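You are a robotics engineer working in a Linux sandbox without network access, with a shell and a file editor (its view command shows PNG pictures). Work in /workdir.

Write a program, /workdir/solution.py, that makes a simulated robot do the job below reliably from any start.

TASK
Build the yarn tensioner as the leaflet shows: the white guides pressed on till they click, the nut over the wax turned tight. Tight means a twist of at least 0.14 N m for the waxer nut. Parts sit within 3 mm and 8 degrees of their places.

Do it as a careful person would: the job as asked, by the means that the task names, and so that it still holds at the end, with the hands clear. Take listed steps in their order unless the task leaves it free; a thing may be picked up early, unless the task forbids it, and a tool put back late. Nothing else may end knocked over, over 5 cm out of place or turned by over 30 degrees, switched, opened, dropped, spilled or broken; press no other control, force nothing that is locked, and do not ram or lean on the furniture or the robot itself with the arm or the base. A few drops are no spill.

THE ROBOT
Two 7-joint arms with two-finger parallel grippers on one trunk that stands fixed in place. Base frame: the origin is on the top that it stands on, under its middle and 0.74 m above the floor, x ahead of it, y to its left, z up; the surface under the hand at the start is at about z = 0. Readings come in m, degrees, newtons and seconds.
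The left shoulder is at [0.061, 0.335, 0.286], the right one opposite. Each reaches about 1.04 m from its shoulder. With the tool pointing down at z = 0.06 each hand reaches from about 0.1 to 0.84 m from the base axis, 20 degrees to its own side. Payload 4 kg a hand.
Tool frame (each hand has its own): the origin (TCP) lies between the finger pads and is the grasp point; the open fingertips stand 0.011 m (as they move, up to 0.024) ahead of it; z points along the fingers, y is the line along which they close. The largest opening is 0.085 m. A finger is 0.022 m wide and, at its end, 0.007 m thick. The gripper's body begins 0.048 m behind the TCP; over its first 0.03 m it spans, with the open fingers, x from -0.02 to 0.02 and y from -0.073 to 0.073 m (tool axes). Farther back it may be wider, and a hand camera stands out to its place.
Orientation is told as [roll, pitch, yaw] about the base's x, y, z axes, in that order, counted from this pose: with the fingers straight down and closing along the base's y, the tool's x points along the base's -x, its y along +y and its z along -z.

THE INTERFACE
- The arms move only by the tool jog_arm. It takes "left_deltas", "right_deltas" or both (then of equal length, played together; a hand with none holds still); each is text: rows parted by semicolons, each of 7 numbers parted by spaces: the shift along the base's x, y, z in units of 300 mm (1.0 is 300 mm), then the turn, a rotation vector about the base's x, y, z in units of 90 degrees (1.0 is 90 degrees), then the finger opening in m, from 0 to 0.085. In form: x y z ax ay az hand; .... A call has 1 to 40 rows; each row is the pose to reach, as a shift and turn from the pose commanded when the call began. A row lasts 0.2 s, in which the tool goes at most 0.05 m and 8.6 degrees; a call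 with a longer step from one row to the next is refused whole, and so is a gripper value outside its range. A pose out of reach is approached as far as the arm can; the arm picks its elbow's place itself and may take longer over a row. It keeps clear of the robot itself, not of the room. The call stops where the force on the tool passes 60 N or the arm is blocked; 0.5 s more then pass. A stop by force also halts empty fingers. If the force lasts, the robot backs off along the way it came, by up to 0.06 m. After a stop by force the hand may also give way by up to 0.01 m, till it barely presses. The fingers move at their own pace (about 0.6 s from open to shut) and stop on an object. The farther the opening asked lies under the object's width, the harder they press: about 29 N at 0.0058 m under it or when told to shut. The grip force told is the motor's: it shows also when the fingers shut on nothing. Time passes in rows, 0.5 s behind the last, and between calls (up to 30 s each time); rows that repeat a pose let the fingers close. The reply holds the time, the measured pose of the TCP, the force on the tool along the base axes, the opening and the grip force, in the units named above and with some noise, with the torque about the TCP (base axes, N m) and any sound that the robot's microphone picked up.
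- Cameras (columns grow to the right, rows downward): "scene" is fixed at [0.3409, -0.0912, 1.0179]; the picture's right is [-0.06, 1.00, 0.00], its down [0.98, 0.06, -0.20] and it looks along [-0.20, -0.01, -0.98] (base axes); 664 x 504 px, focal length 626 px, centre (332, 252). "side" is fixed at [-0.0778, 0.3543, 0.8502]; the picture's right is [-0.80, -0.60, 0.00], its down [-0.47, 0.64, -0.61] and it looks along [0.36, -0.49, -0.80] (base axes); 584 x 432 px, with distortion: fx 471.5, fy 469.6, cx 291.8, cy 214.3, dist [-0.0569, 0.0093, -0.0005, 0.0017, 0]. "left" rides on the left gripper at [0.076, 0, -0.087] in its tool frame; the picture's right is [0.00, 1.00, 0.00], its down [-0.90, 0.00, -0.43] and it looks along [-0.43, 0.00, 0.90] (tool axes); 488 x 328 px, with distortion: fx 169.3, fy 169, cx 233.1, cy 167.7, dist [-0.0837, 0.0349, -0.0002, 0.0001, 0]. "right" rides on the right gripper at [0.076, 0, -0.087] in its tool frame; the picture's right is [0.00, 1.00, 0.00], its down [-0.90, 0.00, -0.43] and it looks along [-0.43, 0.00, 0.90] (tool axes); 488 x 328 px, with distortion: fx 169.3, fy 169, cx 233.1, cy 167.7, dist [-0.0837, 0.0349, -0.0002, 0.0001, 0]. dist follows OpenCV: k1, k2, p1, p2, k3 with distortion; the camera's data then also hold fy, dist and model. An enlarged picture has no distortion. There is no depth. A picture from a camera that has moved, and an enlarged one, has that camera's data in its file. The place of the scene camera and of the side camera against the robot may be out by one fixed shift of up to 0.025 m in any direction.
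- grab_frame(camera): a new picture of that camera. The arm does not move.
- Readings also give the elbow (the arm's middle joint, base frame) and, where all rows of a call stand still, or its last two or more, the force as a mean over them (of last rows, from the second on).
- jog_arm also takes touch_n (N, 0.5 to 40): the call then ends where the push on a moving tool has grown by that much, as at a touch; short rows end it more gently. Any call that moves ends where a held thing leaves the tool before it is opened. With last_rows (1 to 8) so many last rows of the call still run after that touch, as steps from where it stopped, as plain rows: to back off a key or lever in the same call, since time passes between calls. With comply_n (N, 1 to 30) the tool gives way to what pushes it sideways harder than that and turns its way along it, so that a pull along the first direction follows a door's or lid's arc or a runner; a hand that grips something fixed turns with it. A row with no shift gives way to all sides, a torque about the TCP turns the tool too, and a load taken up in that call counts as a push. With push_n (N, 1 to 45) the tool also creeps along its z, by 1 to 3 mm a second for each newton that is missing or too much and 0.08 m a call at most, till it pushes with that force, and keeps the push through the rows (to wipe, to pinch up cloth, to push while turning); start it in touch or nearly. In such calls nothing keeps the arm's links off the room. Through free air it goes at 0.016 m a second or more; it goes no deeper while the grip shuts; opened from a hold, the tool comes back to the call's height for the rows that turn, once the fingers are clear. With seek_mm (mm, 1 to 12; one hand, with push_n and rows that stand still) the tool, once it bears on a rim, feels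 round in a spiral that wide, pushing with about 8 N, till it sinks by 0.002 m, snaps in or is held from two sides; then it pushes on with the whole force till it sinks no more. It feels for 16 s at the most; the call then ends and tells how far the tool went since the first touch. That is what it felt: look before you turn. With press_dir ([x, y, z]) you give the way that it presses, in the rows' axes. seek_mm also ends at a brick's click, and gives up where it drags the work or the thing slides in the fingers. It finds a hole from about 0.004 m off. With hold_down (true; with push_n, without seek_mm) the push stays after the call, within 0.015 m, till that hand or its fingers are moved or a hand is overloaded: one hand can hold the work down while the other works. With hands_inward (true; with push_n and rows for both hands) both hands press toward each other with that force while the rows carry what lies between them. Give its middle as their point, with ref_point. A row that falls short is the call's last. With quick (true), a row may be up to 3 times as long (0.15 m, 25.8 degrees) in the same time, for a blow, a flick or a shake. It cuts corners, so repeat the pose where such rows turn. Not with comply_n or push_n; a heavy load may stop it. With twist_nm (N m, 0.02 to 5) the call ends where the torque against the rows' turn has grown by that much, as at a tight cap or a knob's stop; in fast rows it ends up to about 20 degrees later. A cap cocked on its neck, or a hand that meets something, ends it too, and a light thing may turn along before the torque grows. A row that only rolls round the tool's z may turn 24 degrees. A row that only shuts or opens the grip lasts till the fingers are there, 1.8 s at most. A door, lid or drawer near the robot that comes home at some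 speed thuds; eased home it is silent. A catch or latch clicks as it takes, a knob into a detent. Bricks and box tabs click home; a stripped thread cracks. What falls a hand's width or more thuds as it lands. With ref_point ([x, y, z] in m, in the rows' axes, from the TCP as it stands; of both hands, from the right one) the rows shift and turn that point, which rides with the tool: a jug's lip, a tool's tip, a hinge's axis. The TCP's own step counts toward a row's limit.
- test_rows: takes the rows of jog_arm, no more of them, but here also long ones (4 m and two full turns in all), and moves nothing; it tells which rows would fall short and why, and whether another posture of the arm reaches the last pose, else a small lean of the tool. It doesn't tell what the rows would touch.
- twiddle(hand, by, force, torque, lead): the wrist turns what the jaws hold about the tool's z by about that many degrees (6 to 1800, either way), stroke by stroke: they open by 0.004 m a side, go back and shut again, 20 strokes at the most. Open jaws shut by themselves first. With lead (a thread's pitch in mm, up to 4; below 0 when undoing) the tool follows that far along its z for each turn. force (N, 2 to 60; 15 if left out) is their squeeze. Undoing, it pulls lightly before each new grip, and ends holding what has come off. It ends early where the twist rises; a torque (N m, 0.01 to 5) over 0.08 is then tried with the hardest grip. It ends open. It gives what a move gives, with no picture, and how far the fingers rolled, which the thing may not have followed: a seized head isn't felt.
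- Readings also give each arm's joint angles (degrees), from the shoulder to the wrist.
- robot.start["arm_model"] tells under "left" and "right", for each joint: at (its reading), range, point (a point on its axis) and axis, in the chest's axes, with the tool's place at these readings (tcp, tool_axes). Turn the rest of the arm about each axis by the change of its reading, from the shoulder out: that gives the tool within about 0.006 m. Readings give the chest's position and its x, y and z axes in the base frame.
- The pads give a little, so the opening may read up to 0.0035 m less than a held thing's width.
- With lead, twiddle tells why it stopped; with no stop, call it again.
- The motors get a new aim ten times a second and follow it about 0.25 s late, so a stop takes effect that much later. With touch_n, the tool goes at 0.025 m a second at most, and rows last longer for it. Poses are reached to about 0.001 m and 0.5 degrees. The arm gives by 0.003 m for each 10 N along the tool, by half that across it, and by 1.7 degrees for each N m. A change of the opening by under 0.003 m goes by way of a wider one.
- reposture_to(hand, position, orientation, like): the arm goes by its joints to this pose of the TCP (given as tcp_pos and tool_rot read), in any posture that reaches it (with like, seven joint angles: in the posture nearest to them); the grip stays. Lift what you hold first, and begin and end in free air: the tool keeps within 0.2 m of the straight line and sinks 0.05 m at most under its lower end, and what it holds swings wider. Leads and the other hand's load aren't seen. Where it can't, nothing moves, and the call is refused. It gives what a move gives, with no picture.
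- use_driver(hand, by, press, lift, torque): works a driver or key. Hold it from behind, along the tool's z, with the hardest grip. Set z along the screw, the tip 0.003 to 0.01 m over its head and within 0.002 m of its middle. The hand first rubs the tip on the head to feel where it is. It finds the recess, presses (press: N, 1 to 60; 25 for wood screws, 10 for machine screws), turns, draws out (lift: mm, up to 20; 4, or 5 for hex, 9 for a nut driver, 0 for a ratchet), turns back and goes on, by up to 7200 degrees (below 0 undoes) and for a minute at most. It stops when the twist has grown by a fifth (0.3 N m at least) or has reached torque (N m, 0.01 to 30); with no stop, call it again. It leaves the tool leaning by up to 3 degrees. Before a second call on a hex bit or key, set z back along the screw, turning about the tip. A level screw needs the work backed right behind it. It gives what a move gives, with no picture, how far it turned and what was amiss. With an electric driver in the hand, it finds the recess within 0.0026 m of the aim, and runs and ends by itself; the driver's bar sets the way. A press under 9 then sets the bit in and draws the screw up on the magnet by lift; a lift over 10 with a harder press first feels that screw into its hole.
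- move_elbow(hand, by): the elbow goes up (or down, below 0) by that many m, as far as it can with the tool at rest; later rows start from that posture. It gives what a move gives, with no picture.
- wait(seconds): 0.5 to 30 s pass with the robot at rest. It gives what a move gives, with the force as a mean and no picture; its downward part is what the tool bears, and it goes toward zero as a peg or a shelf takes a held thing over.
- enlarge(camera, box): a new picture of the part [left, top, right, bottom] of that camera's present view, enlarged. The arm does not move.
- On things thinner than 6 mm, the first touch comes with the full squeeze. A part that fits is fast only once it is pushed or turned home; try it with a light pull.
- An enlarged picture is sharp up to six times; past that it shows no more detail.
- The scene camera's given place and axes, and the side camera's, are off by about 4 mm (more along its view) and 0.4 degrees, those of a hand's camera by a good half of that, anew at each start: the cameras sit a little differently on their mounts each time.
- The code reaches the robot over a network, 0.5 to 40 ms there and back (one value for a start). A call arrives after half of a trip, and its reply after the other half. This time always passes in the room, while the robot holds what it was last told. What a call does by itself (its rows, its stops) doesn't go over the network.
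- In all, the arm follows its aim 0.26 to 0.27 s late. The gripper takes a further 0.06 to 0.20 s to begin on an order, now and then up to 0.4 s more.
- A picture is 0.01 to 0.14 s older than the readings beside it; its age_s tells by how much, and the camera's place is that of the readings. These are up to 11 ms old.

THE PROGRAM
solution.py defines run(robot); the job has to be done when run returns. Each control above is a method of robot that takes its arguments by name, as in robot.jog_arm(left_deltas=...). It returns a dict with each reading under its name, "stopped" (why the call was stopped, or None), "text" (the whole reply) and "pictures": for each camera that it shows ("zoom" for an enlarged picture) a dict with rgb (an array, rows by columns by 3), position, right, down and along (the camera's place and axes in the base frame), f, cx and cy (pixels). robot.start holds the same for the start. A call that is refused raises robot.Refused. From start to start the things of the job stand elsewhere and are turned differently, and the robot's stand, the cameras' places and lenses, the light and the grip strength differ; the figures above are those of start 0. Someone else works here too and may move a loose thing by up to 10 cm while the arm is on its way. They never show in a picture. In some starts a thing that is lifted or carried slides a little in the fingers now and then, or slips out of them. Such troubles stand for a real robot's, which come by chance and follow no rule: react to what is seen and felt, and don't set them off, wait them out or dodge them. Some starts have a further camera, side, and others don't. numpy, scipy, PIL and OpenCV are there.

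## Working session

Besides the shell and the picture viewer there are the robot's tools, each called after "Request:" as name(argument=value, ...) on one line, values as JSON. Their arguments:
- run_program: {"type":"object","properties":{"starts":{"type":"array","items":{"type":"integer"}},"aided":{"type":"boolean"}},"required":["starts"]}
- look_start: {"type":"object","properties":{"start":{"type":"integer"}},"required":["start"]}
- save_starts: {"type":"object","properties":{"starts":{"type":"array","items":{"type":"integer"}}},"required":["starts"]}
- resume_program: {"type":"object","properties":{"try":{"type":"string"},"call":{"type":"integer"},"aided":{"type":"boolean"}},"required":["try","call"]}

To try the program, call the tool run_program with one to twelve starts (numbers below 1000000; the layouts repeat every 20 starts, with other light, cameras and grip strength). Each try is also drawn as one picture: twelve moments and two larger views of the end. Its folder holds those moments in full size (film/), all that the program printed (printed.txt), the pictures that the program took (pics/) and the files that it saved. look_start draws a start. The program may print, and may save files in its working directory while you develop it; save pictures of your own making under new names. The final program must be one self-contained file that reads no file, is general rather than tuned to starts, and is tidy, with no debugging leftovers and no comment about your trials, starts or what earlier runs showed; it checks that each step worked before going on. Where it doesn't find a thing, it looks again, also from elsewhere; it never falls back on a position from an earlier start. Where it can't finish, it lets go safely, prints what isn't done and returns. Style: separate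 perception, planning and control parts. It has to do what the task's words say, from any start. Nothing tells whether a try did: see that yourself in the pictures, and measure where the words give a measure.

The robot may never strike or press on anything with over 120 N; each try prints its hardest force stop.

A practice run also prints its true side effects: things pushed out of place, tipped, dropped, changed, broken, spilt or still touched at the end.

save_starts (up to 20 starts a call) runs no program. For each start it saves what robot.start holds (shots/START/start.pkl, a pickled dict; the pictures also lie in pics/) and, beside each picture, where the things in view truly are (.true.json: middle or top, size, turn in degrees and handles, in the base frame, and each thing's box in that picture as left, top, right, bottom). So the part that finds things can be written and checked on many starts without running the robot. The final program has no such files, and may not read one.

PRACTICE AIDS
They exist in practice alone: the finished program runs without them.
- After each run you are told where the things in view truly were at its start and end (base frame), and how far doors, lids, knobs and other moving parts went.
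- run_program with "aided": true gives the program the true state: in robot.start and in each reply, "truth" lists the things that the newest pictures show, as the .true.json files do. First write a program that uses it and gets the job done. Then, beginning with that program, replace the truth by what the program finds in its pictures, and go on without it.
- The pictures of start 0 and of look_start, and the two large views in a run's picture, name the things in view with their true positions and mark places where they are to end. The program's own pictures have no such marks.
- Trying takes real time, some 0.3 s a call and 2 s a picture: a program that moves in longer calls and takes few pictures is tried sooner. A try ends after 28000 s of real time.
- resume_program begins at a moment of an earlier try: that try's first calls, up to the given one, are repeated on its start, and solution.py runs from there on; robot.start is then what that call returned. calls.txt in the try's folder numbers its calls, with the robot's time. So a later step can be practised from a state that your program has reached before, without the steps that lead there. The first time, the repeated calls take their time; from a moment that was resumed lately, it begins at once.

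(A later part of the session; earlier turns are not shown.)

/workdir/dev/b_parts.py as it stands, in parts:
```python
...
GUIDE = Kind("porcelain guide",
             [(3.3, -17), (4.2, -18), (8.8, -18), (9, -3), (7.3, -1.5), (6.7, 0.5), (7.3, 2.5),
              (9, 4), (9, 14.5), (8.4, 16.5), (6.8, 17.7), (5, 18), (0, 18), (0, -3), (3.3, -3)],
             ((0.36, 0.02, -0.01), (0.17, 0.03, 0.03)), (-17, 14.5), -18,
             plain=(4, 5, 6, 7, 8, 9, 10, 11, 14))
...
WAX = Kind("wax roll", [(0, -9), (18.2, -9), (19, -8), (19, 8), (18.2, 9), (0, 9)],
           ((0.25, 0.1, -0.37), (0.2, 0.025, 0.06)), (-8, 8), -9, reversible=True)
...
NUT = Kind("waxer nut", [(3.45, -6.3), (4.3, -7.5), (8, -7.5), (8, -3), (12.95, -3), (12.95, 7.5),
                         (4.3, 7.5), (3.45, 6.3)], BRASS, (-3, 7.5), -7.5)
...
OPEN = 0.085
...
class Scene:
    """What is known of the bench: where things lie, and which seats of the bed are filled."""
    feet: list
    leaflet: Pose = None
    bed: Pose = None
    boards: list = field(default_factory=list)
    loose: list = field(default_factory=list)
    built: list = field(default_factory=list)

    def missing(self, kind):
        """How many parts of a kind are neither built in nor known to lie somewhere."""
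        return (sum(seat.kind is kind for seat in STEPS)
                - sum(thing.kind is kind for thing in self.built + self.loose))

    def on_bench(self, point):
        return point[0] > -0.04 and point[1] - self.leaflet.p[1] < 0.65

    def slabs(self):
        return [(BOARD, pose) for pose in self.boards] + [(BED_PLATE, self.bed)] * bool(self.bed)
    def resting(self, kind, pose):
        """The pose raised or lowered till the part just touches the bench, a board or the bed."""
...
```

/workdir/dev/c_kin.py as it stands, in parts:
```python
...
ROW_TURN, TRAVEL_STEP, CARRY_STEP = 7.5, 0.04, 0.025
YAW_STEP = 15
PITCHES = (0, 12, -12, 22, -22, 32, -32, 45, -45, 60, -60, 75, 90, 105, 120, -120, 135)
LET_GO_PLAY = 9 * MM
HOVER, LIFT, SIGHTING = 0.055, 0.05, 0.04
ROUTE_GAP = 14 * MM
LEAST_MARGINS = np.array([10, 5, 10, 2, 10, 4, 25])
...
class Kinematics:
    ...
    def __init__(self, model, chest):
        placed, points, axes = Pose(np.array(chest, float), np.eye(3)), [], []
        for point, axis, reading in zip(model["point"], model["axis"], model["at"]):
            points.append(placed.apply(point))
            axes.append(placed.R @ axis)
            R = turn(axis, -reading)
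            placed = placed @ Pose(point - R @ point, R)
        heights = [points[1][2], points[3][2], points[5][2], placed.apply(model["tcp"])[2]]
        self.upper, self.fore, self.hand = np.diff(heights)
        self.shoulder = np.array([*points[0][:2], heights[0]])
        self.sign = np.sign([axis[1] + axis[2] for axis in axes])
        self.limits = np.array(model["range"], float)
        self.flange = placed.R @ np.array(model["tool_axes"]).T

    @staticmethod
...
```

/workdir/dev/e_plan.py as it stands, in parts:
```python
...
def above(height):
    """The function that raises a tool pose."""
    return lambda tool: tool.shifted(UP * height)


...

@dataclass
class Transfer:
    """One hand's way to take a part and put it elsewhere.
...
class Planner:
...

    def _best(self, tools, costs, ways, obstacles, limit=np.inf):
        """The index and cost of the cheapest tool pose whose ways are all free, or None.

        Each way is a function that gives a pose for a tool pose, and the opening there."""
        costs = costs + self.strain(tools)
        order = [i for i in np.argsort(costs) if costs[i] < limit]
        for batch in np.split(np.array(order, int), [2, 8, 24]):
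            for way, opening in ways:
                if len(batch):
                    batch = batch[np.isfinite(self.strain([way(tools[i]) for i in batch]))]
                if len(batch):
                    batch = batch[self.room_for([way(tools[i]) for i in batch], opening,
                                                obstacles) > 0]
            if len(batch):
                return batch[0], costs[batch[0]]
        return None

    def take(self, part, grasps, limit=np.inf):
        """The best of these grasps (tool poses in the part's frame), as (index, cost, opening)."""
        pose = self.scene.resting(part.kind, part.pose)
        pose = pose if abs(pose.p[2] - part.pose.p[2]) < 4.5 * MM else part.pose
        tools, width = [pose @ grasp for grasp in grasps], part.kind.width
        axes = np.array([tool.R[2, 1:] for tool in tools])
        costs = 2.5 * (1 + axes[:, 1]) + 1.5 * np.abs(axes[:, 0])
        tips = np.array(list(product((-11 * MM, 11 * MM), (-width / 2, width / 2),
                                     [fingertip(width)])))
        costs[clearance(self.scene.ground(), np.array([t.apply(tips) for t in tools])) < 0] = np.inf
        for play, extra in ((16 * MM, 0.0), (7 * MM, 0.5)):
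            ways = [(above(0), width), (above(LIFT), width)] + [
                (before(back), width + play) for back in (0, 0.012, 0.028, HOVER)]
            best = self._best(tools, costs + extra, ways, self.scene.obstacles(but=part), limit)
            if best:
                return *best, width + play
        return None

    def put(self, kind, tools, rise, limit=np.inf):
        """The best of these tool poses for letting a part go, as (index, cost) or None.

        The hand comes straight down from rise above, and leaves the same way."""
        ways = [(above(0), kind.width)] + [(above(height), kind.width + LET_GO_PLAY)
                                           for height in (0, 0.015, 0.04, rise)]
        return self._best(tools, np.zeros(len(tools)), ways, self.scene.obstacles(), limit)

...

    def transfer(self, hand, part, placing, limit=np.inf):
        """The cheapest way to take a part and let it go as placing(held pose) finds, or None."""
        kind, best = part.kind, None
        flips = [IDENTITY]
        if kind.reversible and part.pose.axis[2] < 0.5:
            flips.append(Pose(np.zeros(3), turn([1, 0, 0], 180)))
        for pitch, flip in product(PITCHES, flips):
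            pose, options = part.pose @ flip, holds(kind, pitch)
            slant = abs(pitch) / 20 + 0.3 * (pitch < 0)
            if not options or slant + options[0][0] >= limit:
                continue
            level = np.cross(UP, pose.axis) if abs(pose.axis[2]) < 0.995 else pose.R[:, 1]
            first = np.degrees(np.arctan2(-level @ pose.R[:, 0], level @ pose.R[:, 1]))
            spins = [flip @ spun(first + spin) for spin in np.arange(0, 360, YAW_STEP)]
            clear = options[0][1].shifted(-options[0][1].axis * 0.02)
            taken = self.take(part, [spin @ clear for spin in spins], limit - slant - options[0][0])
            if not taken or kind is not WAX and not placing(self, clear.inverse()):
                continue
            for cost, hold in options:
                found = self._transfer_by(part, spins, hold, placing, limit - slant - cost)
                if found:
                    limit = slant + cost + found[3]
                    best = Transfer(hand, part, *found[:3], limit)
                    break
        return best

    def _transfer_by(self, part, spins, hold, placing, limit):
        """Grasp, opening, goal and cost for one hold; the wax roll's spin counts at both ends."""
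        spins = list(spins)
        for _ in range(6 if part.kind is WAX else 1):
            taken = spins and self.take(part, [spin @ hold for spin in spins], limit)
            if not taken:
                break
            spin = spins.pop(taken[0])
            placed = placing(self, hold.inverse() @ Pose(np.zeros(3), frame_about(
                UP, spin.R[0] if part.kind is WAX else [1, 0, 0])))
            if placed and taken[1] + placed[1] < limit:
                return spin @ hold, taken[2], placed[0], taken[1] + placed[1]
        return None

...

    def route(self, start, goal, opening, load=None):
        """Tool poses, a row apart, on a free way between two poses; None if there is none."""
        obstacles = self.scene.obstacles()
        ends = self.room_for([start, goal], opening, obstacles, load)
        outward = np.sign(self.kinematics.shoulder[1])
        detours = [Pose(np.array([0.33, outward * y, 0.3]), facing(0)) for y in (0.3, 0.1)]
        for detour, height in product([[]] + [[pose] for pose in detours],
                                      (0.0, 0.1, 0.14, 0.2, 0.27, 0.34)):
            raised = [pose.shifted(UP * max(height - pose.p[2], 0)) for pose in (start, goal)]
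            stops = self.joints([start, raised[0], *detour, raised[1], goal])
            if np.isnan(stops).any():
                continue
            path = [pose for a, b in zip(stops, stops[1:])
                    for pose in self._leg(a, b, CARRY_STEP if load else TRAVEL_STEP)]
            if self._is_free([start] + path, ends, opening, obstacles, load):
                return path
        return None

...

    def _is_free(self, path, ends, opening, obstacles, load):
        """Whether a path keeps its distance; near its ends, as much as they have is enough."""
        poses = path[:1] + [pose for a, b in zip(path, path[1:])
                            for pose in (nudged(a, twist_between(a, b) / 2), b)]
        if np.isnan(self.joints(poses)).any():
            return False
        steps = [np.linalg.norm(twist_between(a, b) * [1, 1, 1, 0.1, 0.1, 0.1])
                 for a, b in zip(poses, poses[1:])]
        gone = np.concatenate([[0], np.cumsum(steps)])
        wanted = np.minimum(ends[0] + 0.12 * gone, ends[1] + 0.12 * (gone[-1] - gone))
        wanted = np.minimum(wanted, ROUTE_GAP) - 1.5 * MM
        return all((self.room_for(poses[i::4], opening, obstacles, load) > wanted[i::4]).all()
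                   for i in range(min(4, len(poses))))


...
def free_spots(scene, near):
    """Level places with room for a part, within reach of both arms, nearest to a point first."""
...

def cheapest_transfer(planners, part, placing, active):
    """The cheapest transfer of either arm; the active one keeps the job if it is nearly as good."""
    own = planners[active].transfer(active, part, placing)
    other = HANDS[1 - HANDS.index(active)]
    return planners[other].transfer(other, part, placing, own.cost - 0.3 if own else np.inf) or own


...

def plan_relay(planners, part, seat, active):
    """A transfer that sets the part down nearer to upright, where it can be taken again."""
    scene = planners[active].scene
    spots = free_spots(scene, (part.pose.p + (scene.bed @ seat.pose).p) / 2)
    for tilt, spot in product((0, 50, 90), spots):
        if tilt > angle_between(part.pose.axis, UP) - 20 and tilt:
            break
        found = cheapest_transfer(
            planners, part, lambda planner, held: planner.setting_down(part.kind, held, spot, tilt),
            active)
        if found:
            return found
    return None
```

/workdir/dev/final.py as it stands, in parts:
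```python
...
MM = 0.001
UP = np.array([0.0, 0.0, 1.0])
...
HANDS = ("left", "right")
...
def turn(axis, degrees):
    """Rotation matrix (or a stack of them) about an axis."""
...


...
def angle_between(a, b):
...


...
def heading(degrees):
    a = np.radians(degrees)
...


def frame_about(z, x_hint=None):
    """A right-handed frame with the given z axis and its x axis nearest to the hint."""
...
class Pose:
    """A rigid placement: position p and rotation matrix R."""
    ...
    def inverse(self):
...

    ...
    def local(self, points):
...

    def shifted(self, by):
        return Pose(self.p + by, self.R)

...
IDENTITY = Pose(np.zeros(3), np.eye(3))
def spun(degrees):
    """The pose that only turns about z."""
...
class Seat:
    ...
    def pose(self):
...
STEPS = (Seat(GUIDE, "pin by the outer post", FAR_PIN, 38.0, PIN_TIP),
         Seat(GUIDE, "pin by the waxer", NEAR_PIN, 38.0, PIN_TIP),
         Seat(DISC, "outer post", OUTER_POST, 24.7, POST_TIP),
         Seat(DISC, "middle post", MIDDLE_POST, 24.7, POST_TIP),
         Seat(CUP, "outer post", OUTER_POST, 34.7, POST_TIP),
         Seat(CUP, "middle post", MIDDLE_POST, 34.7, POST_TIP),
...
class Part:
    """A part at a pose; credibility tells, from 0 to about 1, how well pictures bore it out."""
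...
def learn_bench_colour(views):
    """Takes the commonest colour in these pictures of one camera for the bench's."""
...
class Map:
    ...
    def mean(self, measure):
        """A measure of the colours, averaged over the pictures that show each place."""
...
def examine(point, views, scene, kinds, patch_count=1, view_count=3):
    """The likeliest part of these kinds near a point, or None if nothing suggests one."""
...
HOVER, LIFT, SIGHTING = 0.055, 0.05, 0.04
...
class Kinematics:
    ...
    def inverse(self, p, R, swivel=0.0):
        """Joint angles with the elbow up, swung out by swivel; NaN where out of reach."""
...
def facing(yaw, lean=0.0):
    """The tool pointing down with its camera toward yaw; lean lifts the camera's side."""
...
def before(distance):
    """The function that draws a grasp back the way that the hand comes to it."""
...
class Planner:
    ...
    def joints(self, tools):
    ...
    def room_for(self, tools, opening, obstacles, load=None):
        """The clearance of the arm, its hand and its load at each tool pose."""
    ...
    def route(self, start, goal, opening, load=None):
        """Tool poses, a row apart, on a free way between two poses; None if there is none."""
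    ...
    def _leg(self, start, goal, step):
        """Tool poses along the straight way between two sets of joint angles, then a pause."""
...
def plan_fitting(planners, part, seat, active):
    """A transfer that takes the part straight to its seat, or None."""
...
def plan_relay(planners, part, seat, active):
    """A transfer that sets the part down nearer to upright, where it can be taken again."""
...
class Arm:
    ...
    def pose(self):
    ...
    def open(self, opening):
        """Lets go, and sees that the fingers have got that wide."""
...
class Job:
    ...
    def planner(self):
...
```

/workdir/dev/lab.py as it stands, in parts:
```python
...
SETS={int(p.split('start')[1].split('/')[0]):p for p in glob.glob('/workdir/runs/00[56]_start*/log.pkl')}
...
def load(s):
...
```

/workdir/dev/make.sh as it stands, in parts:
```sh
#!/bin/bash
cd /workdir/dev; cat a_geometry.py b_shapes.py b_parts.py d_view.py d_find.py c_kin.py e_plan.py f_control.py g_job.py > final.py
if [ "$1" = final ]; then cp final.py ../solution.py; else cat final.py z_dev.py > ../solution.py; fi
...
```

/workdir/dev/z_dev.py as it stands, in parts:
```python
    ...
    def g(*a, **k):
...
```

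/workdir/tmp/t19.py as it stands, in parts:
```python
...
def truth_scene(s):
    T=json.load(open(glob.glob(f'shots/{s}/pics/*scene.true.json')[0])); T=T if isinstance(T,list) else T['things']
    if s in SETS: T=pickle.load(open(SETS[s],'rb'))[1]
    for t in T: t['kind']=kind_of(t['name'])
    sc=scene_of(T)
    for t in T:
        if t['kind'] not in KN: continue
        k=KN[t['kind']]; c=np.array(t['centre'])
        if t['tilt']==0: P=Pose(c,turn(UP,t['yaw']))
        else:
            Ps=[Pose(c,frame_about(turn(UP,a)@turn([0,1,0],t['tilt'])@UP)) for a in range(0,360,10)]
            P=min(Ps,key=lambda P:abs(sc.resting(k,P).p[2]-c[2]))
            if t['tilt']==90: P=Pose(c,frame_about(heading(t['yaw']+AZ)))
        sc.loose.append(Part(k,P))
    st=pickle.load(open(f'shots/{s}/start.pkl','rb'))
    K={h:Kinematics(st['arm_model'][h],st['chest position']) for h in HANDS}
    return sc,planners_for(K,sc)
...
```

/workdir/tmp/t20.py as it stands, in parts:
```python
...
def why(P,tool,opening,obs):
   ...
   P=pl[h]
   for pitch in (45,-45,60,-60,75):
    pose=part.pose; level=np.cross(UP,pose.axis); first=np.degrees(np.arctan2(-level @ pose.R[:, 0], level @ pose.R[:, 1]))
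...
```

```bash
cd /workdir; export OMP_NUM_THREADS=1; (python tmp/t19.py 0 1 2 3 4 5 6 7 8 9 > tmp/o1.txt 2>&1 &) ; python tmp/t19.py 10 11 12 13 14 15 16 17 18 19 > tmp/o2.txt 2>&1; sleep 20; cat tmp/o1.txt tmp/o2.txt
```

```text
0 22 guide:l 5.6 p75 NOROUTE2 7s | disc:r 3.8 p12
1 15 
2 53 RELAYguide:r 7.3 p75 28s | disc:r 3.9 p12 | blue:l 5.8 p120 15s | cover:r 3.7 p12
3 23 nut:l 3.4 p12 8s
4 30 red:r 4.1 p22 15s
5 18 
6 20 disc:l 4.0 p12 | cover:r 4.6 p22 | nut:l 3.2 8s
7 19 disc:l 4.2 p12 | cover:l 4.2 p22 | nut:r 4.9 p22
8 25 disc:r 3.8 p12 | red:r 3.8 p12 14s | nut:r 3.7 p12
9 35 RELAYguide:r 6.7 p75 NOROUTE2 13s | nut:l 3.4 p12 10s
10 34 guide:r 3.4 p12 8s | disc:l 4.4 p12 | cup:r 4.2 p22 | red:r 3.8 p12 12s | wax:r 4.9 p32
11 13 disc:l 3.8 p12 | cover:l 5.0 p32
12 14 disc:r 4.3 p22 | cup:l 4.6 p12
13 33 cover:l 3.4 p12 | nut:r 5.2 p22 6s
14 26 wax:r 1.7 NOROUTE2 | cover:r 4.1 p12
15 34 disc:l 4.0 p12 | nut:l 3.8 16s
16 38 red:l 4.0 p12 16s | nut:l 4.1 p12
17 38 guide:l 7.3 p75 7s | cup:r 4.8 p22 | nut:l 3.5 9s
18 37 RELAYguide:l 7.1 p105 NOROUTE1 NOROUTE2 21s
19 11 
```

```bash
cd /workdir; cat > tmp/t22.py <<'E'
import sys; A=sys.argv[1:]; sys.argv=sys.argv[:1]
exec(open('tmp/t20.py').read())
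def explain(P,start,goal,opening,load):
    obstacles=P.scene.obstacles(); ends=P.room_for([start,goal],opening,obstacles,load)
    print('  start',start.p,start.axis,P.joints([start]).round(),'goal',goal.p,goal.axis,P.joints([goal]).round(),ends*1e3)
    outward=np.sign(P.kinematics.shoulder[1])
    detours=[Pose(np.array([0.33, outward * y, 0.3]), facing(0)) for y in (0.3, 0.1)]
    for detour,height in product([[]]+[[d] for d in detours[1:]],(0.1,.2,.34)):
        raised=[pose.shifted(UP*max(height-pose.p[2],0)) for pose in (start,goal)]
        stops=P.joints([start,raised[0],*detour,raised[1],goal])
        if np.isnan(stops).any(): print('   nan',height); continue
        path=[start]+[p for a,b in zip(stops,stops[1:]) for p in P._leg(a,b,.025)]
        r=P.room_for(path,opening,obstacles,load); i=np.argmin(r)
        print('   ',len(detour),height,len(path),i,round(r[i]*1e3,1),why(P,path[i],opening,obstacles),np.isnan(P.joints(path)).any(), (r[:12]*1e3).round(),(r[-12:]*1e3).round())
for s in map(int,A):
    sc,pl=truth_scene(s); active='right'
    for seat in STEPS:
        c=[p for p in sc.loose if p.kind is seat.kind]
        if not c: sc.built.append(seat); continue
        part=min(c,key=lambda p:np.linalg.norm(p.pose.p-(sc.bed@seat.pose).p))
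        tr=plan_fitting(pl,part,seat,active) or plan_relay(pl,part,seat,active)
        active=tr.hand; P=pl[active]; g=part.pose@tr.grasp; w=part.kind.width
        if not P.route(P.park,before(HOVER)(g),tr.opening): print(s,seat,active,'R1'); explain(P,P.park,before(HOVER)(g),tr.opening,None)
        sc.loose.remove(part); a=(g.shifted(UP*LIFT),tr.goal.shifted(UP*(seat.travel+SIGHTING)),w,Part(part.kind,tr.grasp.inverse()))
        if not P.route(*a): print(s,seat,active,'R2'); explain(P,*a)
        sc.built.append(seat)
E
export OMP_NUM_THREADS=1; (python tmp/t22.py 0 14 > tmp/o1.txt 2>&1 &) ; python tmp/t22.py 9 18 > tmp/o2.txt 2>&1; cat tmp/o1.txt tmp/o2.txt | cut -c1-260
```

```text
0 the porcelain guide on the pin by the waxer left R2
  start [ 0.25 -0.24  0.08] [ 0.26  0.   -0.97] [[79. 50. -0. 74. 18. 55. 90.]] goal [ 0.26 -0.17  0.1 ] [-0.45 -0.85 -0.26] [[ 35.  60.   0. 112.  85. -74.  -8.]] [ 6.68 26.29]
    0 0.1 24 14 -15.8 -11.7 Block#9 [0. 0. 0.] False [ 7.  7.  7. 24. 30. 30. 30. 23. 15.  7. -2. -5.] [-10. -15. -16. -14.  -9.  -1.   8.  17.  20.  23.  26.  26.]
    0 0.2 36 5 1.5 1.5 Lathe#45 [ 0.06 -0.33  0.29] False [ 7.  6.  5.  3.  2.  1.  1. 19. 30. 30. 30. 30.] [30. 30. 30. 30. 30. 30. 30. 30. 30. 30. 26. 26.]
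    0 0.34 69 52 -109.7 -109.7 Block#5 [ 0.44 -0.05  0.  ] False [7. 6. 4. 3. 3. 4. 6. 7. 7. 7. 7. 7.] [-60. -39. -16.   1.  18.  30.  30.  30.  30.  30.  26.  26.]
    1 0.1 59 42 -56.8 -52.0 Block#5 [ 0.44 -0.05  0.  ] False [ 7.  7.  7. 23. 30. 30. 30. 30. 30. 30. 30. 30.] [-22. -13.  -2.  10.  24.  30.  30.  30.  30.  30.  26.  26.]
    1 0.2 67 45 -16.9 -11.2 Block#5 [ 0.44 -0.05  0.  ] False [ 7.  6.  5.  3.  2.  1.  1. 21. 30. 30. 30. 30.] [30. 30. 30. 30. 30. 30. 30. 30. 30. 30. 26. 26.]
    1 0.34 99 82 -109.7 -109.7 Block#5 [ 0.44 -0.05  0.  ] False [7. 6. 4. 3. 3. 4. 6. 7. 7. 7. 7. 7.] [-60. -39. -16.   1.  18.  30.  30.  30.  30.  30.  26.  26.]
14 the wax roll on the square post right R2
  start [ 0.54 -0.45  0.07] [ 0.  0. -1.] [[-14.  40.  -0.  95.   0.  45. -55.]] goal [ 0.3  -0.24  0.13] [ 0.  0. -1.] [[ 21.  11.   0. 136.   0.  33. -22.]] [ 8.13 30.  ]
    0 0.1 19 5 -5.2 -5.2 Block#5 [ 0.49 -0.16  0.  ] False [ 8.  8.  8.  8. -5. -5.  3. 16. 30. 30. 30. 30.] [16. 30. 30. 30. 30. 30. 30. 30. 30. 30. 30. 30.]
    0 0.2 27 0 8.1 8.1 Block#5 [ 0.49 -0.16  0.  ] False [ 8.  9. 10. 15. 24. 30. 30. 30. 30. 30. 30. 30.] [30. 30. 30. 30. 30. 30. 30. 30. 30. 30. 30. 30.]
    0 0.34 38 0 8.1 8.1 Block#5 [ 0.49 -0.16  0.  ] False [ 8. 10. 11. 15. 22. 30. 30. 30. 30. 30. 30. 30.] [30. 30. 30. 30. 30. 30. 30. 30. 30. 30. 30. 30.]
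    1 0.1 36 5 -11.6 -11.6 Block#5 [ 0.49 -0.16  0.  ] False [  8.   8.   8.   8.  -8. -12. -10.  -0.  10.  21.  30.  30.] [30. 30. 30. 30. 30. 30. 30. 30. 30. 30. 30. 30.]
    1 0.2 40 0 8.1 8.1 Block#5 [ 0.49 -0.16  0.  ] False [ 8.  9. 10. 15. 24. 30. 30. 30. 30. 30. 30. 30.] [30. 30. 30. 30. 30. 30. 30. 30. 30. 30. 30. 30.]
    1 0.34 49 0 8.1 8.1 Block#5 [ 0.49 -0.16  0.  ] False [ 8. 10. 11. 15. 22. 30. 30. 30. 30. 30. 30. 30.] [30. 30. 30. 30. 30. 30. 30. 30. 30. 30. 30. 30.]
9 the porcelain guide on the pin by the waxer right R2
  start [ 0.47 -0.35  0.08] [-0.07  0.25 -0.97] [[-12.  36.  -0. 106. -18.  47. -49.]] goal [ 0.4  -0.02  0.09] [ 0.    0.97 -0.26] [[  1.  63.  -0. 124.  87. -75.   6.]] [30. 30.]
    0 0.1 37 24 -81.0 -81.0 Block#5 [ 0.48 -0.    0.  ] False [ 30.  30.  30.  30.  30.  19.   7.  -3. -11. -18. -23. -28.] [-73. -60. -44. -30. -15.   2.  19.  30.  30.  30.  30.  30.]
    0 0.2 75 65 -64.6 -64.6 Block#5 [ 0.48 -0.    0.  ] False [30. 30. 30. 30. 30. 30. 30. 30. 30. 30. 30. 30.] [-61. -62. -65. -56. -45. -32. -18.  -3.  13.  30.  30.  30.]
    0 0.34 79 68 -70.8 -70.8 Block#5 [ 0.48 -0.    0.  ] False [30. 30. 30. 30. 30. 30. 30. 30. 30. 30. 30. 30.] [-70. -71. -70. -61. -51. -33. -20.  -3.  13.  30.  30.  30.]
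    1 0.1 48 34 -86.9 -80.5 Block#5 [ 0.48 -0.    0.  ] False [30. 30. 30. 30. 30. 30. 30. 30. 30. 30. 30. 30.] [-81. -69. -54. -35. -18.  -1.  18.  30.  30.  30.  30.  30.]
    1 0.2 85 75 -64.6 -64.6 Block#5 [ 0.48 -0.    0.  ] False [30. 30. 30. 30. 30. 30. 30. 30. 30. 30. 30. 30.] [-61. -62. -65. -56. -45. -32. -18.  -3.  13.  30.  30.  30.]
    1 0.34 87 76 -70.8 -70.8 Block#5 [ 0.48 -0.    0.  ] False [30. 30. 30. 30. 30. 30. 30. 30. 30. 30. 30. 30.] [-70. -71. -70. -61. -51. -33. -20.  -3.  13.  30.  30.  30.]
18 the porcelain guide on the pin by the outer post left R1
  start [0.11 0.52 0.44] [ 0.  0. -1.] [[-75. -15.   0.  94.  -0. 101.   0.]] goal [ 0.28 -0.37  0.09] [ 0.26  0.01 -0.97] [[ 78.  73.  -0.  21.  15.  83. -82.]] [30.    1.82]
    0 0.1 64 58 -32.1 -32.1 Block#37 [ 0.23 -0.43  0.44] False [30. 30. 30. 30. 30. 30. 30. 30. 30. 30. 30. 30.] [ 30.  30.  20.   4.  -8. -25. -32. -24.  -7.  -7.   2.   2.]
   nan 0.2
   nan 0.34
    1 0.1 53 47 -27.8 -27.8 Block#37 [ 0.23 -0.43  0.44] False [30. 30. 30. 30. 30. 30. 30. 30. 30. 30. 30. 30.] [ 30.  30.  24.   3. -18. -27. -28. -23.  -7.  -7.   2.   2.]
   nan 0.2
   nan 0.34
18 the porcelain guide on the pin by the outer post left R2
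  start [ 0.29 -0.37  0.08] [ 0.26  0.01 -0.97] [[ 78.  74.   0.  21.  15.  83. -81.]] goal [ 0.28 -0.21  0.1 ] [-0.   -0.82 -0.57] [[ 53.  45.   0. 124.  43. -47.  -9.]] [ 0.94 30.  ]
    0 0.1 24 1 -11.9 -11.9 Block#34 [ 0.23 -0.43  0.44] False [  1. -12. -12. -10.  -1.  15.  30.  25.  18.   9.  -1.  -5.] [-6. -4.  0.  6. 13. 22. 30. 30. 30. 30. 30. 30.]
   nan 0.2
   nan 0.34
    1 0.1 51 4 -30.1 -30.1 Block#36 [ 0.23 -0.43  0.44] False [  1. -12. -12. -28. -30. -26. -14.   6.  28.  30.  30.  30.] [30. 30. 30. 30. 30. 30. 30. 30. 30. 30. 30. 30.]
   nan 0.2
   nan 0.34
```

```bash
cd /workdir/dev; cp -r ../dev ../tmp/dev_bak1; python - <<'E'
import re
def sub(f,a,b,n=1):
    s=open(f).read(); assert s.count(a)>=1,(f,a); open(f,'w').write(s.replace(a,b,n))
# kinematics
sub('c_kin.py','ROUTE_GAP = 14 * MM','ROUTE_GAPS = (14 * MM, 7 * MM, 3 * MM)\nSTEEPEST_TILT = 66')
sub('c_kin.py','''        self.limits = np.array(model["range"], float)
''','''        self.limits = np.array(model["range"], float)
        self.limits[4] = -90, 90  # Beyond this, inverse() turns the wrist over.
''')
sub('b_parts.py','''    built: list = field(default_factory=list)

''','''    built: list = field(default_factory=list)
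    failed_grasps: list = field(default_factory=list)

''')
f='e_plan.py'
sub(f,'''    def _best(self, tools, costs, ways, obstacles, limit=np.inf):
        """The index and cost of the cheapest tool pose whose ways are all free, or None.

        Each way is a function that gives a pose for a tool pose, and the opening there."""
''','''    def _best(self, tools, costs, ways, obstacles, limit=np.inf, slack=0.0):
        """The index and cost of the cheapest tool pose whose ways are all free, or None.

        Each way is a function that gives a pose for a tool pose, and the opening there; slack is
        how much of the obstacles' gaps may be used up."""
''')
sub(f,'''                                                obstacles) > 0]''','''                                                obstacles) > -slack]''')
sub(f,'''        costs = 2.5 * (1 + axes[:, 1]) + 1.5 * np.abs(axes[:, 0])
''','''        costs = 2.5 * (1 + axes[:, 1]) + 1.5 * np.abs(axes[:, 0]) + too_flat(tools)
        for failed in self.scene.failed_grasps:
            if np.linalg.norm(failed.p - tools[0].p) < 0.02:
                costs += 2.0 * (np.abs([tool.R[:, 1] @ failed.R[:, 1] for tool in tools]) > 0.9)
''')
sub(f,'''@dataclass
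class Transfer:''','''def too_flat(tools):
    """Infinite for each tool pose that leans too far to work with, else zero."""
    return np.where(angle_between([tool.axis for tool in tools], -UP) > STEEPEST_TILT, np.inf, 0.0)


def about(axis, degrees, sink=0.0):
    """The motion that turns clockwise about the upright line through a point, and sinks."""
    return Pose(axis - UP * sink, turn(UP, -degrees)) @ IDENTITY.shifted(-axis)


@dataclass
class Transfer:''')
s=open(f).read()
a=s.index('    def put(self'); b=s.index('    def transfer(self')
s=s[:a]+'''    def put(self, kind, tools, rise, slack):
        """The best of these tool poses for letting a part go, with its cost, or None.

        The hand comes straight down from rise above, and leaves the same way."""
        ways = [(above(0), kind.width)] + [(above(height), kind.width + LET_GO_PLAY)
                                           for height in (0, 0.015, 0.04, rise)]
        best = self._best(tools, too_flat(tools), ways, self.scene.obstacles(), slack=slack)
        return best and (tools[best[0]], best[1])

    def turning(self, seat, tool, slack):
        """Tool poses clockwise round the seated nut from this one, and how awkward each is."""
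        axis = (self.scene.bed @ seat.pose).p
        tools = [about(axis, yaw) @ tool for yaw in range(0, 360, YAW_STEP)]
        strain = self.strain(tools) + too_flat(tools)
        strain += self.strain([tool.shifted(UP * (seat.travel + HOVER)) for tool in tools])
        free = np.flatnonzero(np.isfinite(strain))
        if len(free):
            gaps = self.room_for([tools[i] for i in free], NUT.width + LET_GO_PLAY,
                                 self.scene.obstacles())
            strain[free[gaps < 1 * MM - slack]] = np.inf
        return tools, strain

    def free_turn(self, seat, tool):
        """How many degrees of a stroke the hand has room for, from this pose at the seated nut."""
        strain = self.turning(seat, tool, 3 * MM)[1][1:LONGEST_STROKE + 1]
        return YAW_STEP * int(np.cumprod(np.isfinite(strain)).sum())

    def fitting(self, seat, held, slack=0.0):
        """The tool pose that sets a held part (in the tool frame) in its seat, and its cost.

        For the nut it is the pose from which the best stroke begins. Loose-fitting parts may be
        let go a little above their seats."""
        home = self.scene.bed @ seat.pose
        if seat.kind is NUT:
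            tools, strain = self.turning(seat, home @ held.inverse(), slack)
            cost, first = min((np.roll(strain, -i)[:steps + 1].mean() + 12 / steps, i)
                              for i in range(len(tools)) for steps in range(3, LONGEST_STROKE + 1))
            return (tools[first], cost) if np.isfinite(cost) else None
        yaws = np.arange(0, 360, 90 if seat.kind is WAX else YAW_STEP)
        for drop in (0.0,) if seat.kind is GUIDE else (0.6 * MM, 2.5 * MM, 2.5 * MM + 2 * slack):
            tools = [(home @ spun(yaw) @ held.inverse()).shifted(UP * drop) for yaw in yaws]
            best = self.put(seat.kind, tools, seat.travel + SIGHTING, slack * (seat.kind is GUIDE))
            if best:
                return best[0], best[1] + 150 * drop
        return None

    def setting_down(self, kind, held, rest, slack=0.0):
        """The tool pose that sets a held part down along the axis of rest, and its cost."""
        level = Pose(held.p, frame_about(held.axis, np.cross([0, 1, 0], held.axis)))
        return self.put(kind, [rest @ spun(spin) @ level.inverse()
                               for spin in np.arange(0, 360, 2 * YAW_STEP)], HOVER, slack)

'''+s[b:]
s=s.replace('''            if placed and taken[1] + placed[1] < limit:
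                return spin @ hold, taken[2], placed[0], taken[1] + placed[1]
''','''            if placed and taken[1] + placed[1] < limit and all(
                    self.route(self.park, stop, OPEN, gaps=ROUTE_GAPS[-1:]) for stop in (
                        before(HOVER)(part.pose @ spin @ hold), above(HOVER)(placed[0]))):
                return spin @ hold, taken[2], placed[0], taken[1] + placed[1]
''').replace('self.route(self.park, stop, OPEN, gaps','self.route(self.park, stop, taken[2], gaps')
s=s.replace('''    def route(self, start, goal, opening, load=None):''','''    def route(self, start, goal, opening, load=None, gaps=ROUTE_GAPS):''')
s=s.replace('''        for detour, height in product([[]] + [[pose] for pose in detours],
                                      (0.0, 0.1, 0.14, 0.2, 0.27, 0.34)):''','''        for gap, detour, height in product(gaps, [[]] + [[pose] for pose in detours],
                                           (0.0, 0.1, 0.14, 0.2, 0.27, 0.34)):''')
s=s.replace('self._is_free([start] + path, ends, opening, obstacles, load)','self._is_free([start] + path, ends, gap, opening, obstacles, load)')
s=s.replace('''    def _is_free(self, path, ends, opening, obstacles, load):
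        """Whether a path keeps its distance; near its ends, as much as they have is enough."""''','''    def _is_free(self, path, ends, gap, opening, obstacles, load):
        """Whether a path keeps a gap; near its ends, as much room as they have is enough."""''')
s=s.replace('np.minimum(wanted, ROUTE_GAP)','np.minimum(wanted, gap)')
a=s.index('def cheapest_transfer')
s=s[:a]+'''def resting_places(scene, kind, near):
    """Poses in which a part can be left on a free spot: upright first, then on its side."""
    spots = free_spots(scene, near)
    poses = [IDENTITY.shifted(spot) for spot in spots]
    poses += [Pose(spot, frame_about(heading(way), UP))
              for spot, way in product(spots[:2], (90, -90, 135, -135, 45, -45))]
    return [scene.resting(kind, pose) for pose in poses]


'''+s[a:]
a=s.index('def plan_relay')
s=s[:a]+'''def plan_relay(planners, part, seat, active):
    """A transfer that sets the part down where it can be taken to its seat from, or None."""
    scene, kind = planners[active].scene, part.kind
    for rest in resting_places(scene, kind, (part.pose.p + (scene.bed @ seat.pose).p) / 2):
        found = cheapest_transfer(
            planners, part, lambda planner, held: planner.setting_down(kind, held, rest), active)
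        if found and plan_fitting(planners, Part(kind, rest), seat, active):
            return found
    return None
'''
open(f,'w').write(s)
sub('c_kin.py','YAW_STEP = 15','YAW_STEP, LONGEST_STROKE = 15, 10')
E
cd ..; export OMP_NUM_THREADS=1; (python tmp/t19.py 0 2 9 14 > tmp/o1.txt 2>&1 &) ; python tmp/t19.py 17 18 7 > tmp/o2.txt 2>&1; sleep 30; cat tmp/o1.txt tmp/o2.txt
```

```text
0 55 RELAYguide:l 5.8 p75 29s | disc:r 3.8 p12
2 72 RELAYguide:r 7.3 p75 42s | disc:r 3.9 p12 | blue:l 6.6 p135 15s | cover:r 3.7 p12
9 38 RELAYguide:r 6.1 p75 17s | nut:l 3.4 p12 7s
17 88 RELAYguide:r 7.3 p75 34s | cup:r 4.8 p22 | nut:l 3.5 8s
18 38 RELAYguide:r 5.7 p75 19s
7 31 disc:l 4.2 p12 | cover:l 4.2 p22 | nut:r 4.9 p22
```

```bash
cd /workdir; sed -i 's/else (0.6 \* MM, 2.5 \* MM, 2.5 \* MM + 2 \* slack):/else sorted({0.6 * MM, 2.5 * MM, 3 * slack} - {0}):/' dev/e_plan.py; sed -i 's/for pitch in (45,-45,60,-60,75)/for pitch in (-32,45,-45,60,-60,75)/' tmp/t20.py; export OMP_NUM_THREADS=1; for s in 0 9; do python tmp/t20.py $s; done; cat tmp/t17.py | head -40
```

```text
[ 0.26 -0.24  0.01] [-1.   -0.02  0.  ]
left -32 39 ....................................... PPPPPPPPPPPPPPPPPPPPPPPPPPPPPPPPPPPPPPP
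      -74.5 Lathe#2 [0. 0. 0.]
left 45 37 ..................................... .....................................
      -45.4 Lathe#2 [0. 0. 0.]
left -45 37 ..................................... PPPPPPPPPPPPPPPPPPPPPPPPPPPPPPPPPPPPP
      -45.4 Lathe#2 [0. 0. 0.]
left 60 38 ...................................... ......................................
      -26.3 Lathe#45 [ 0.06 -0.33  0.29]
left -60 38 ...................................... ................P....P............PPPP
      -26.3 Lathe#45 [ 0.06 -0.33  0.29]
left 75 37 ....................TTTTTTTT.TTTTTTTT .....................................
      1.6 Block#10 [ 0.26 -0.36  0.  ]
right -32 39 ....................................... PPPPPPPPPPPPPPPPPPPPPPPPPPPPPPPPPPPPPPP
      IK [137.  90.   0. 162. -62. -42. -99.]
right 45 37 ..................................... .....................................
      IK [nan nan nan nan nan nan nan]
right -45 37 ..................................... PPPPPPPPPPPPPPPPPPPPPPPPPPPPPPPPPPPPP
      IK [nan nan nan nan nan nan nan]
right 60 38 ...................................... ......................................
      IK [nan nan nan nan nan nan nan]
right -60 38 ...................................... ................P....P............PPPP
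      IK [nan nan nan nan nan nan nan]
right 75 37 ..................................... .....................................
      IK [ 35.  34.  -0. 162. -17. -30. 162.]
[ 0.47 -0.33  0.01] [ 0.26 -0.97  0.  ]
left -32 39 ....................................... PPPPPPPPPPPPPPPPPPPPPPPPPPPPPPPPPPPPPPP
      IK [nan nan nan nan nan nan nan]
left 45 37 ..................................... .....................................
      IK [nan nan nan nan nan nan nan]
left -45 37 ..................................... PPPPPPPPPPPPPPPPPPPPPPPPPPPPPPPPPPPPP
      IK [nan nan nan nan nan nan nan]
left 60 38 ...................................... ......................................
      IK [nan nan nan nan nan nan nan]
left -60 38 ...................................... ................P....P............PPPP
      IK [nan nan nan nan nan nan nan]
left 75 37 ..................................... .....................................
      IK [nan nan nan nan nan nan nan]
right -32 39 ....................................... PPPPPPPPPPPPPPPPPPPPPPPPPPPPPPPPPPPPPPP
      IK [-30.  67.   0.  80. -37.  83. 157.]
right 45 37 ..................................... PPPPPPPPPPPPPPPPPPPPPPPPPPPPPPPPPPPPP
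      -1.6 Block#11 [ 0.31 -0.31  0.  ]
right -45 37 ..................................... PPPPPPPPPPPPPPPPPPPPPPPPPPPPPPPPPPPPP
      IK [-27.  58.  -0.  90. -34.  70. 155.]
right 60 38 ...................................... P....P..P....P..PP.P.P.....PP.....PPPP
      -2.4 Block#11 [ 0.31 -0.31  0.  ]
right -60 38 ...................................... ................P....P............PPPP
      -2.4 Block#11 [ 0.31 -0.31  0.  ]
right 75 37 ....................TTTTTTTTTTTTTTTTT .....................................
      -1.8 Block#11 [ 0.31 -0.31  0.  ]
exec(open('/workdir/dev/lab.py').read())
CAL=pickle.load(open('tmp/cal2.pkl','rb')); rng=np.random.default_rng(0); ims=[]; R=[]
for s in [int(a) for a in sys.argv[2:]] or sorted(SETS):
    V,T,M=load(s)
    for h in HANDS:
        learn_bench_colour([v for v in V if v.hand==h and v.tag=='survey'])
        if (s,h) in CAL: M[h].error=CAL[s,h][1]
    sc=scene_of(T)
    for t in T:
        if t['kind'] not in KN: continue
        vs=[v for v in V if v.tag==t['name'] and np.linalg.norm(v.X-t['centre'])<.002]
        if not vs: continue
        p=np.array(t['centre'])+[*rng.normal(0,.003,2),0]; t0=time.time()
        bv=best_views(vs,p,3); P=[Patch(v,p) for v in bv]
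        f=sorted([(g.credibility,g) for k in KINDS if any(q.suits(k) for q in P) for PP in P for g in recognise(k,PP,bv,sc)],key=lambda g:-g[0])
        a,pt=f[0]; e=(pt.pose.p-t['centre'])*1e3
        alt=next(((round(float(x),2),NK[q.kind],round(tilt_of(q.pose))) for x,q in f if q.kind is not pt.kind or angle_between(q.pose.axis,pt.pose.axis)>12),(0,))
        bad=NK[pt.kind]!=t['kind'] or abs(tilt_of(pt.pose)-t['tilt'])>3.5 or np.abs(e).max()>3.5 or a-alt[0]<.08 or a<.5
        if t['kind']=='guide': print('   guide',s,t['tilt'],round(hole_at_foot(pt.pose,bv),2),round(a,2))
        if t['kind']=='wax': print('   wax',s,t['tilt'],round((yaw_of(squared(pt.pose,bv))-t['yaw']+45)%90-45,1),round(a,2))
        R.append((t['kind'],a,*e))
        if bad:
            print(s,t['kind'],t['tilt'],len(vs),'->',NK[pt.kind],round(tilt_of(pt.pose)),e.round(1),round(a,2),alt,round(time.time()-t0,1),flush=True)
            for v in (vs*2)[:2]: ims.append(cv2.resize(overlay(v,[(pt.kind.shape,pt.pose)],2,(np.array(t['centre']),.035)),(230,230)))
for k in KN:
    A=np.array([r[1:] for r in R if r[0]==k])
    if len(A): print(k,len(A),np.median(A,0),A.std(0))
mont(ims,8,sys.argv[1])
```

```bash
cd /workdir; python - <<'E'
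s=open('tmp/t19.py').read()
s=s.replace("        sc.loose.append(Part(k,P))","""            if s in SETS:
                V,_,M=load(s)
                for h in HANDS: learn_bench_colour([v for v in V if v.hand==h and v.tag=='survey'])
                vs=[v for v in V if v.tag==t['name'] and np.linalg.norm(v.X-t['centre'])<.002] or [v for v in V if v.tag=='survey']
                e=examine(c,vs,sc,[k],3)
                if e: P=Pose(c,e.pose.R)
                if t['tilt']>60: print('  lying',s,t['kind'],c,P.axis,t['yaw'],e and round(e.credibility,2),[b.local(c) for b in sc.boards])
        sc.loose.append(Part(k,P))""")
open('tmp/t19.py','w').write(s)
E
export OMP_NUM_THREADS=1; (python tmp/t19.py 0 9 > tmp/o1.txt 2>&1 &) ; python tmp/t19.py 2 > tmp/o2.txt 2>&1; sleep 10; cat tmp/o1.txt tmp/o2.txt
```

```text
  lying 0 guide [ 0.26 -0.24  0.01] [-0.01  1.    0.  ] -179.0 0.51 [array([-0.12, -0.01,  0.01]), array([0.48, 0.05, 0.01])]
0 38 RELAYguide:r 4.5 p60 18s | disc:r 3.8 p12
  lying 2 blue [0.44 0.22 0.01] [ 0.93 -0.36 -0.  ] -112.0 0.57 [array([-0.56,  0.1 ,  0.01]), array([-0.02,  0.15,  0.01])]
  lying 2 guide [ 0.26 -0.45  0.01] [ 0.11 -0.99  0.  ] 7.0 0.72 [array([ 0.11, -0.07,  0.01]), array([0.68, 0.14, 0.01])]
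2 61 RELAYguide:r 4.5 p60 35s | disc:r 3.9 p12 | blue:r 5.3 p120 7s | cover:r 3.7 p12
```

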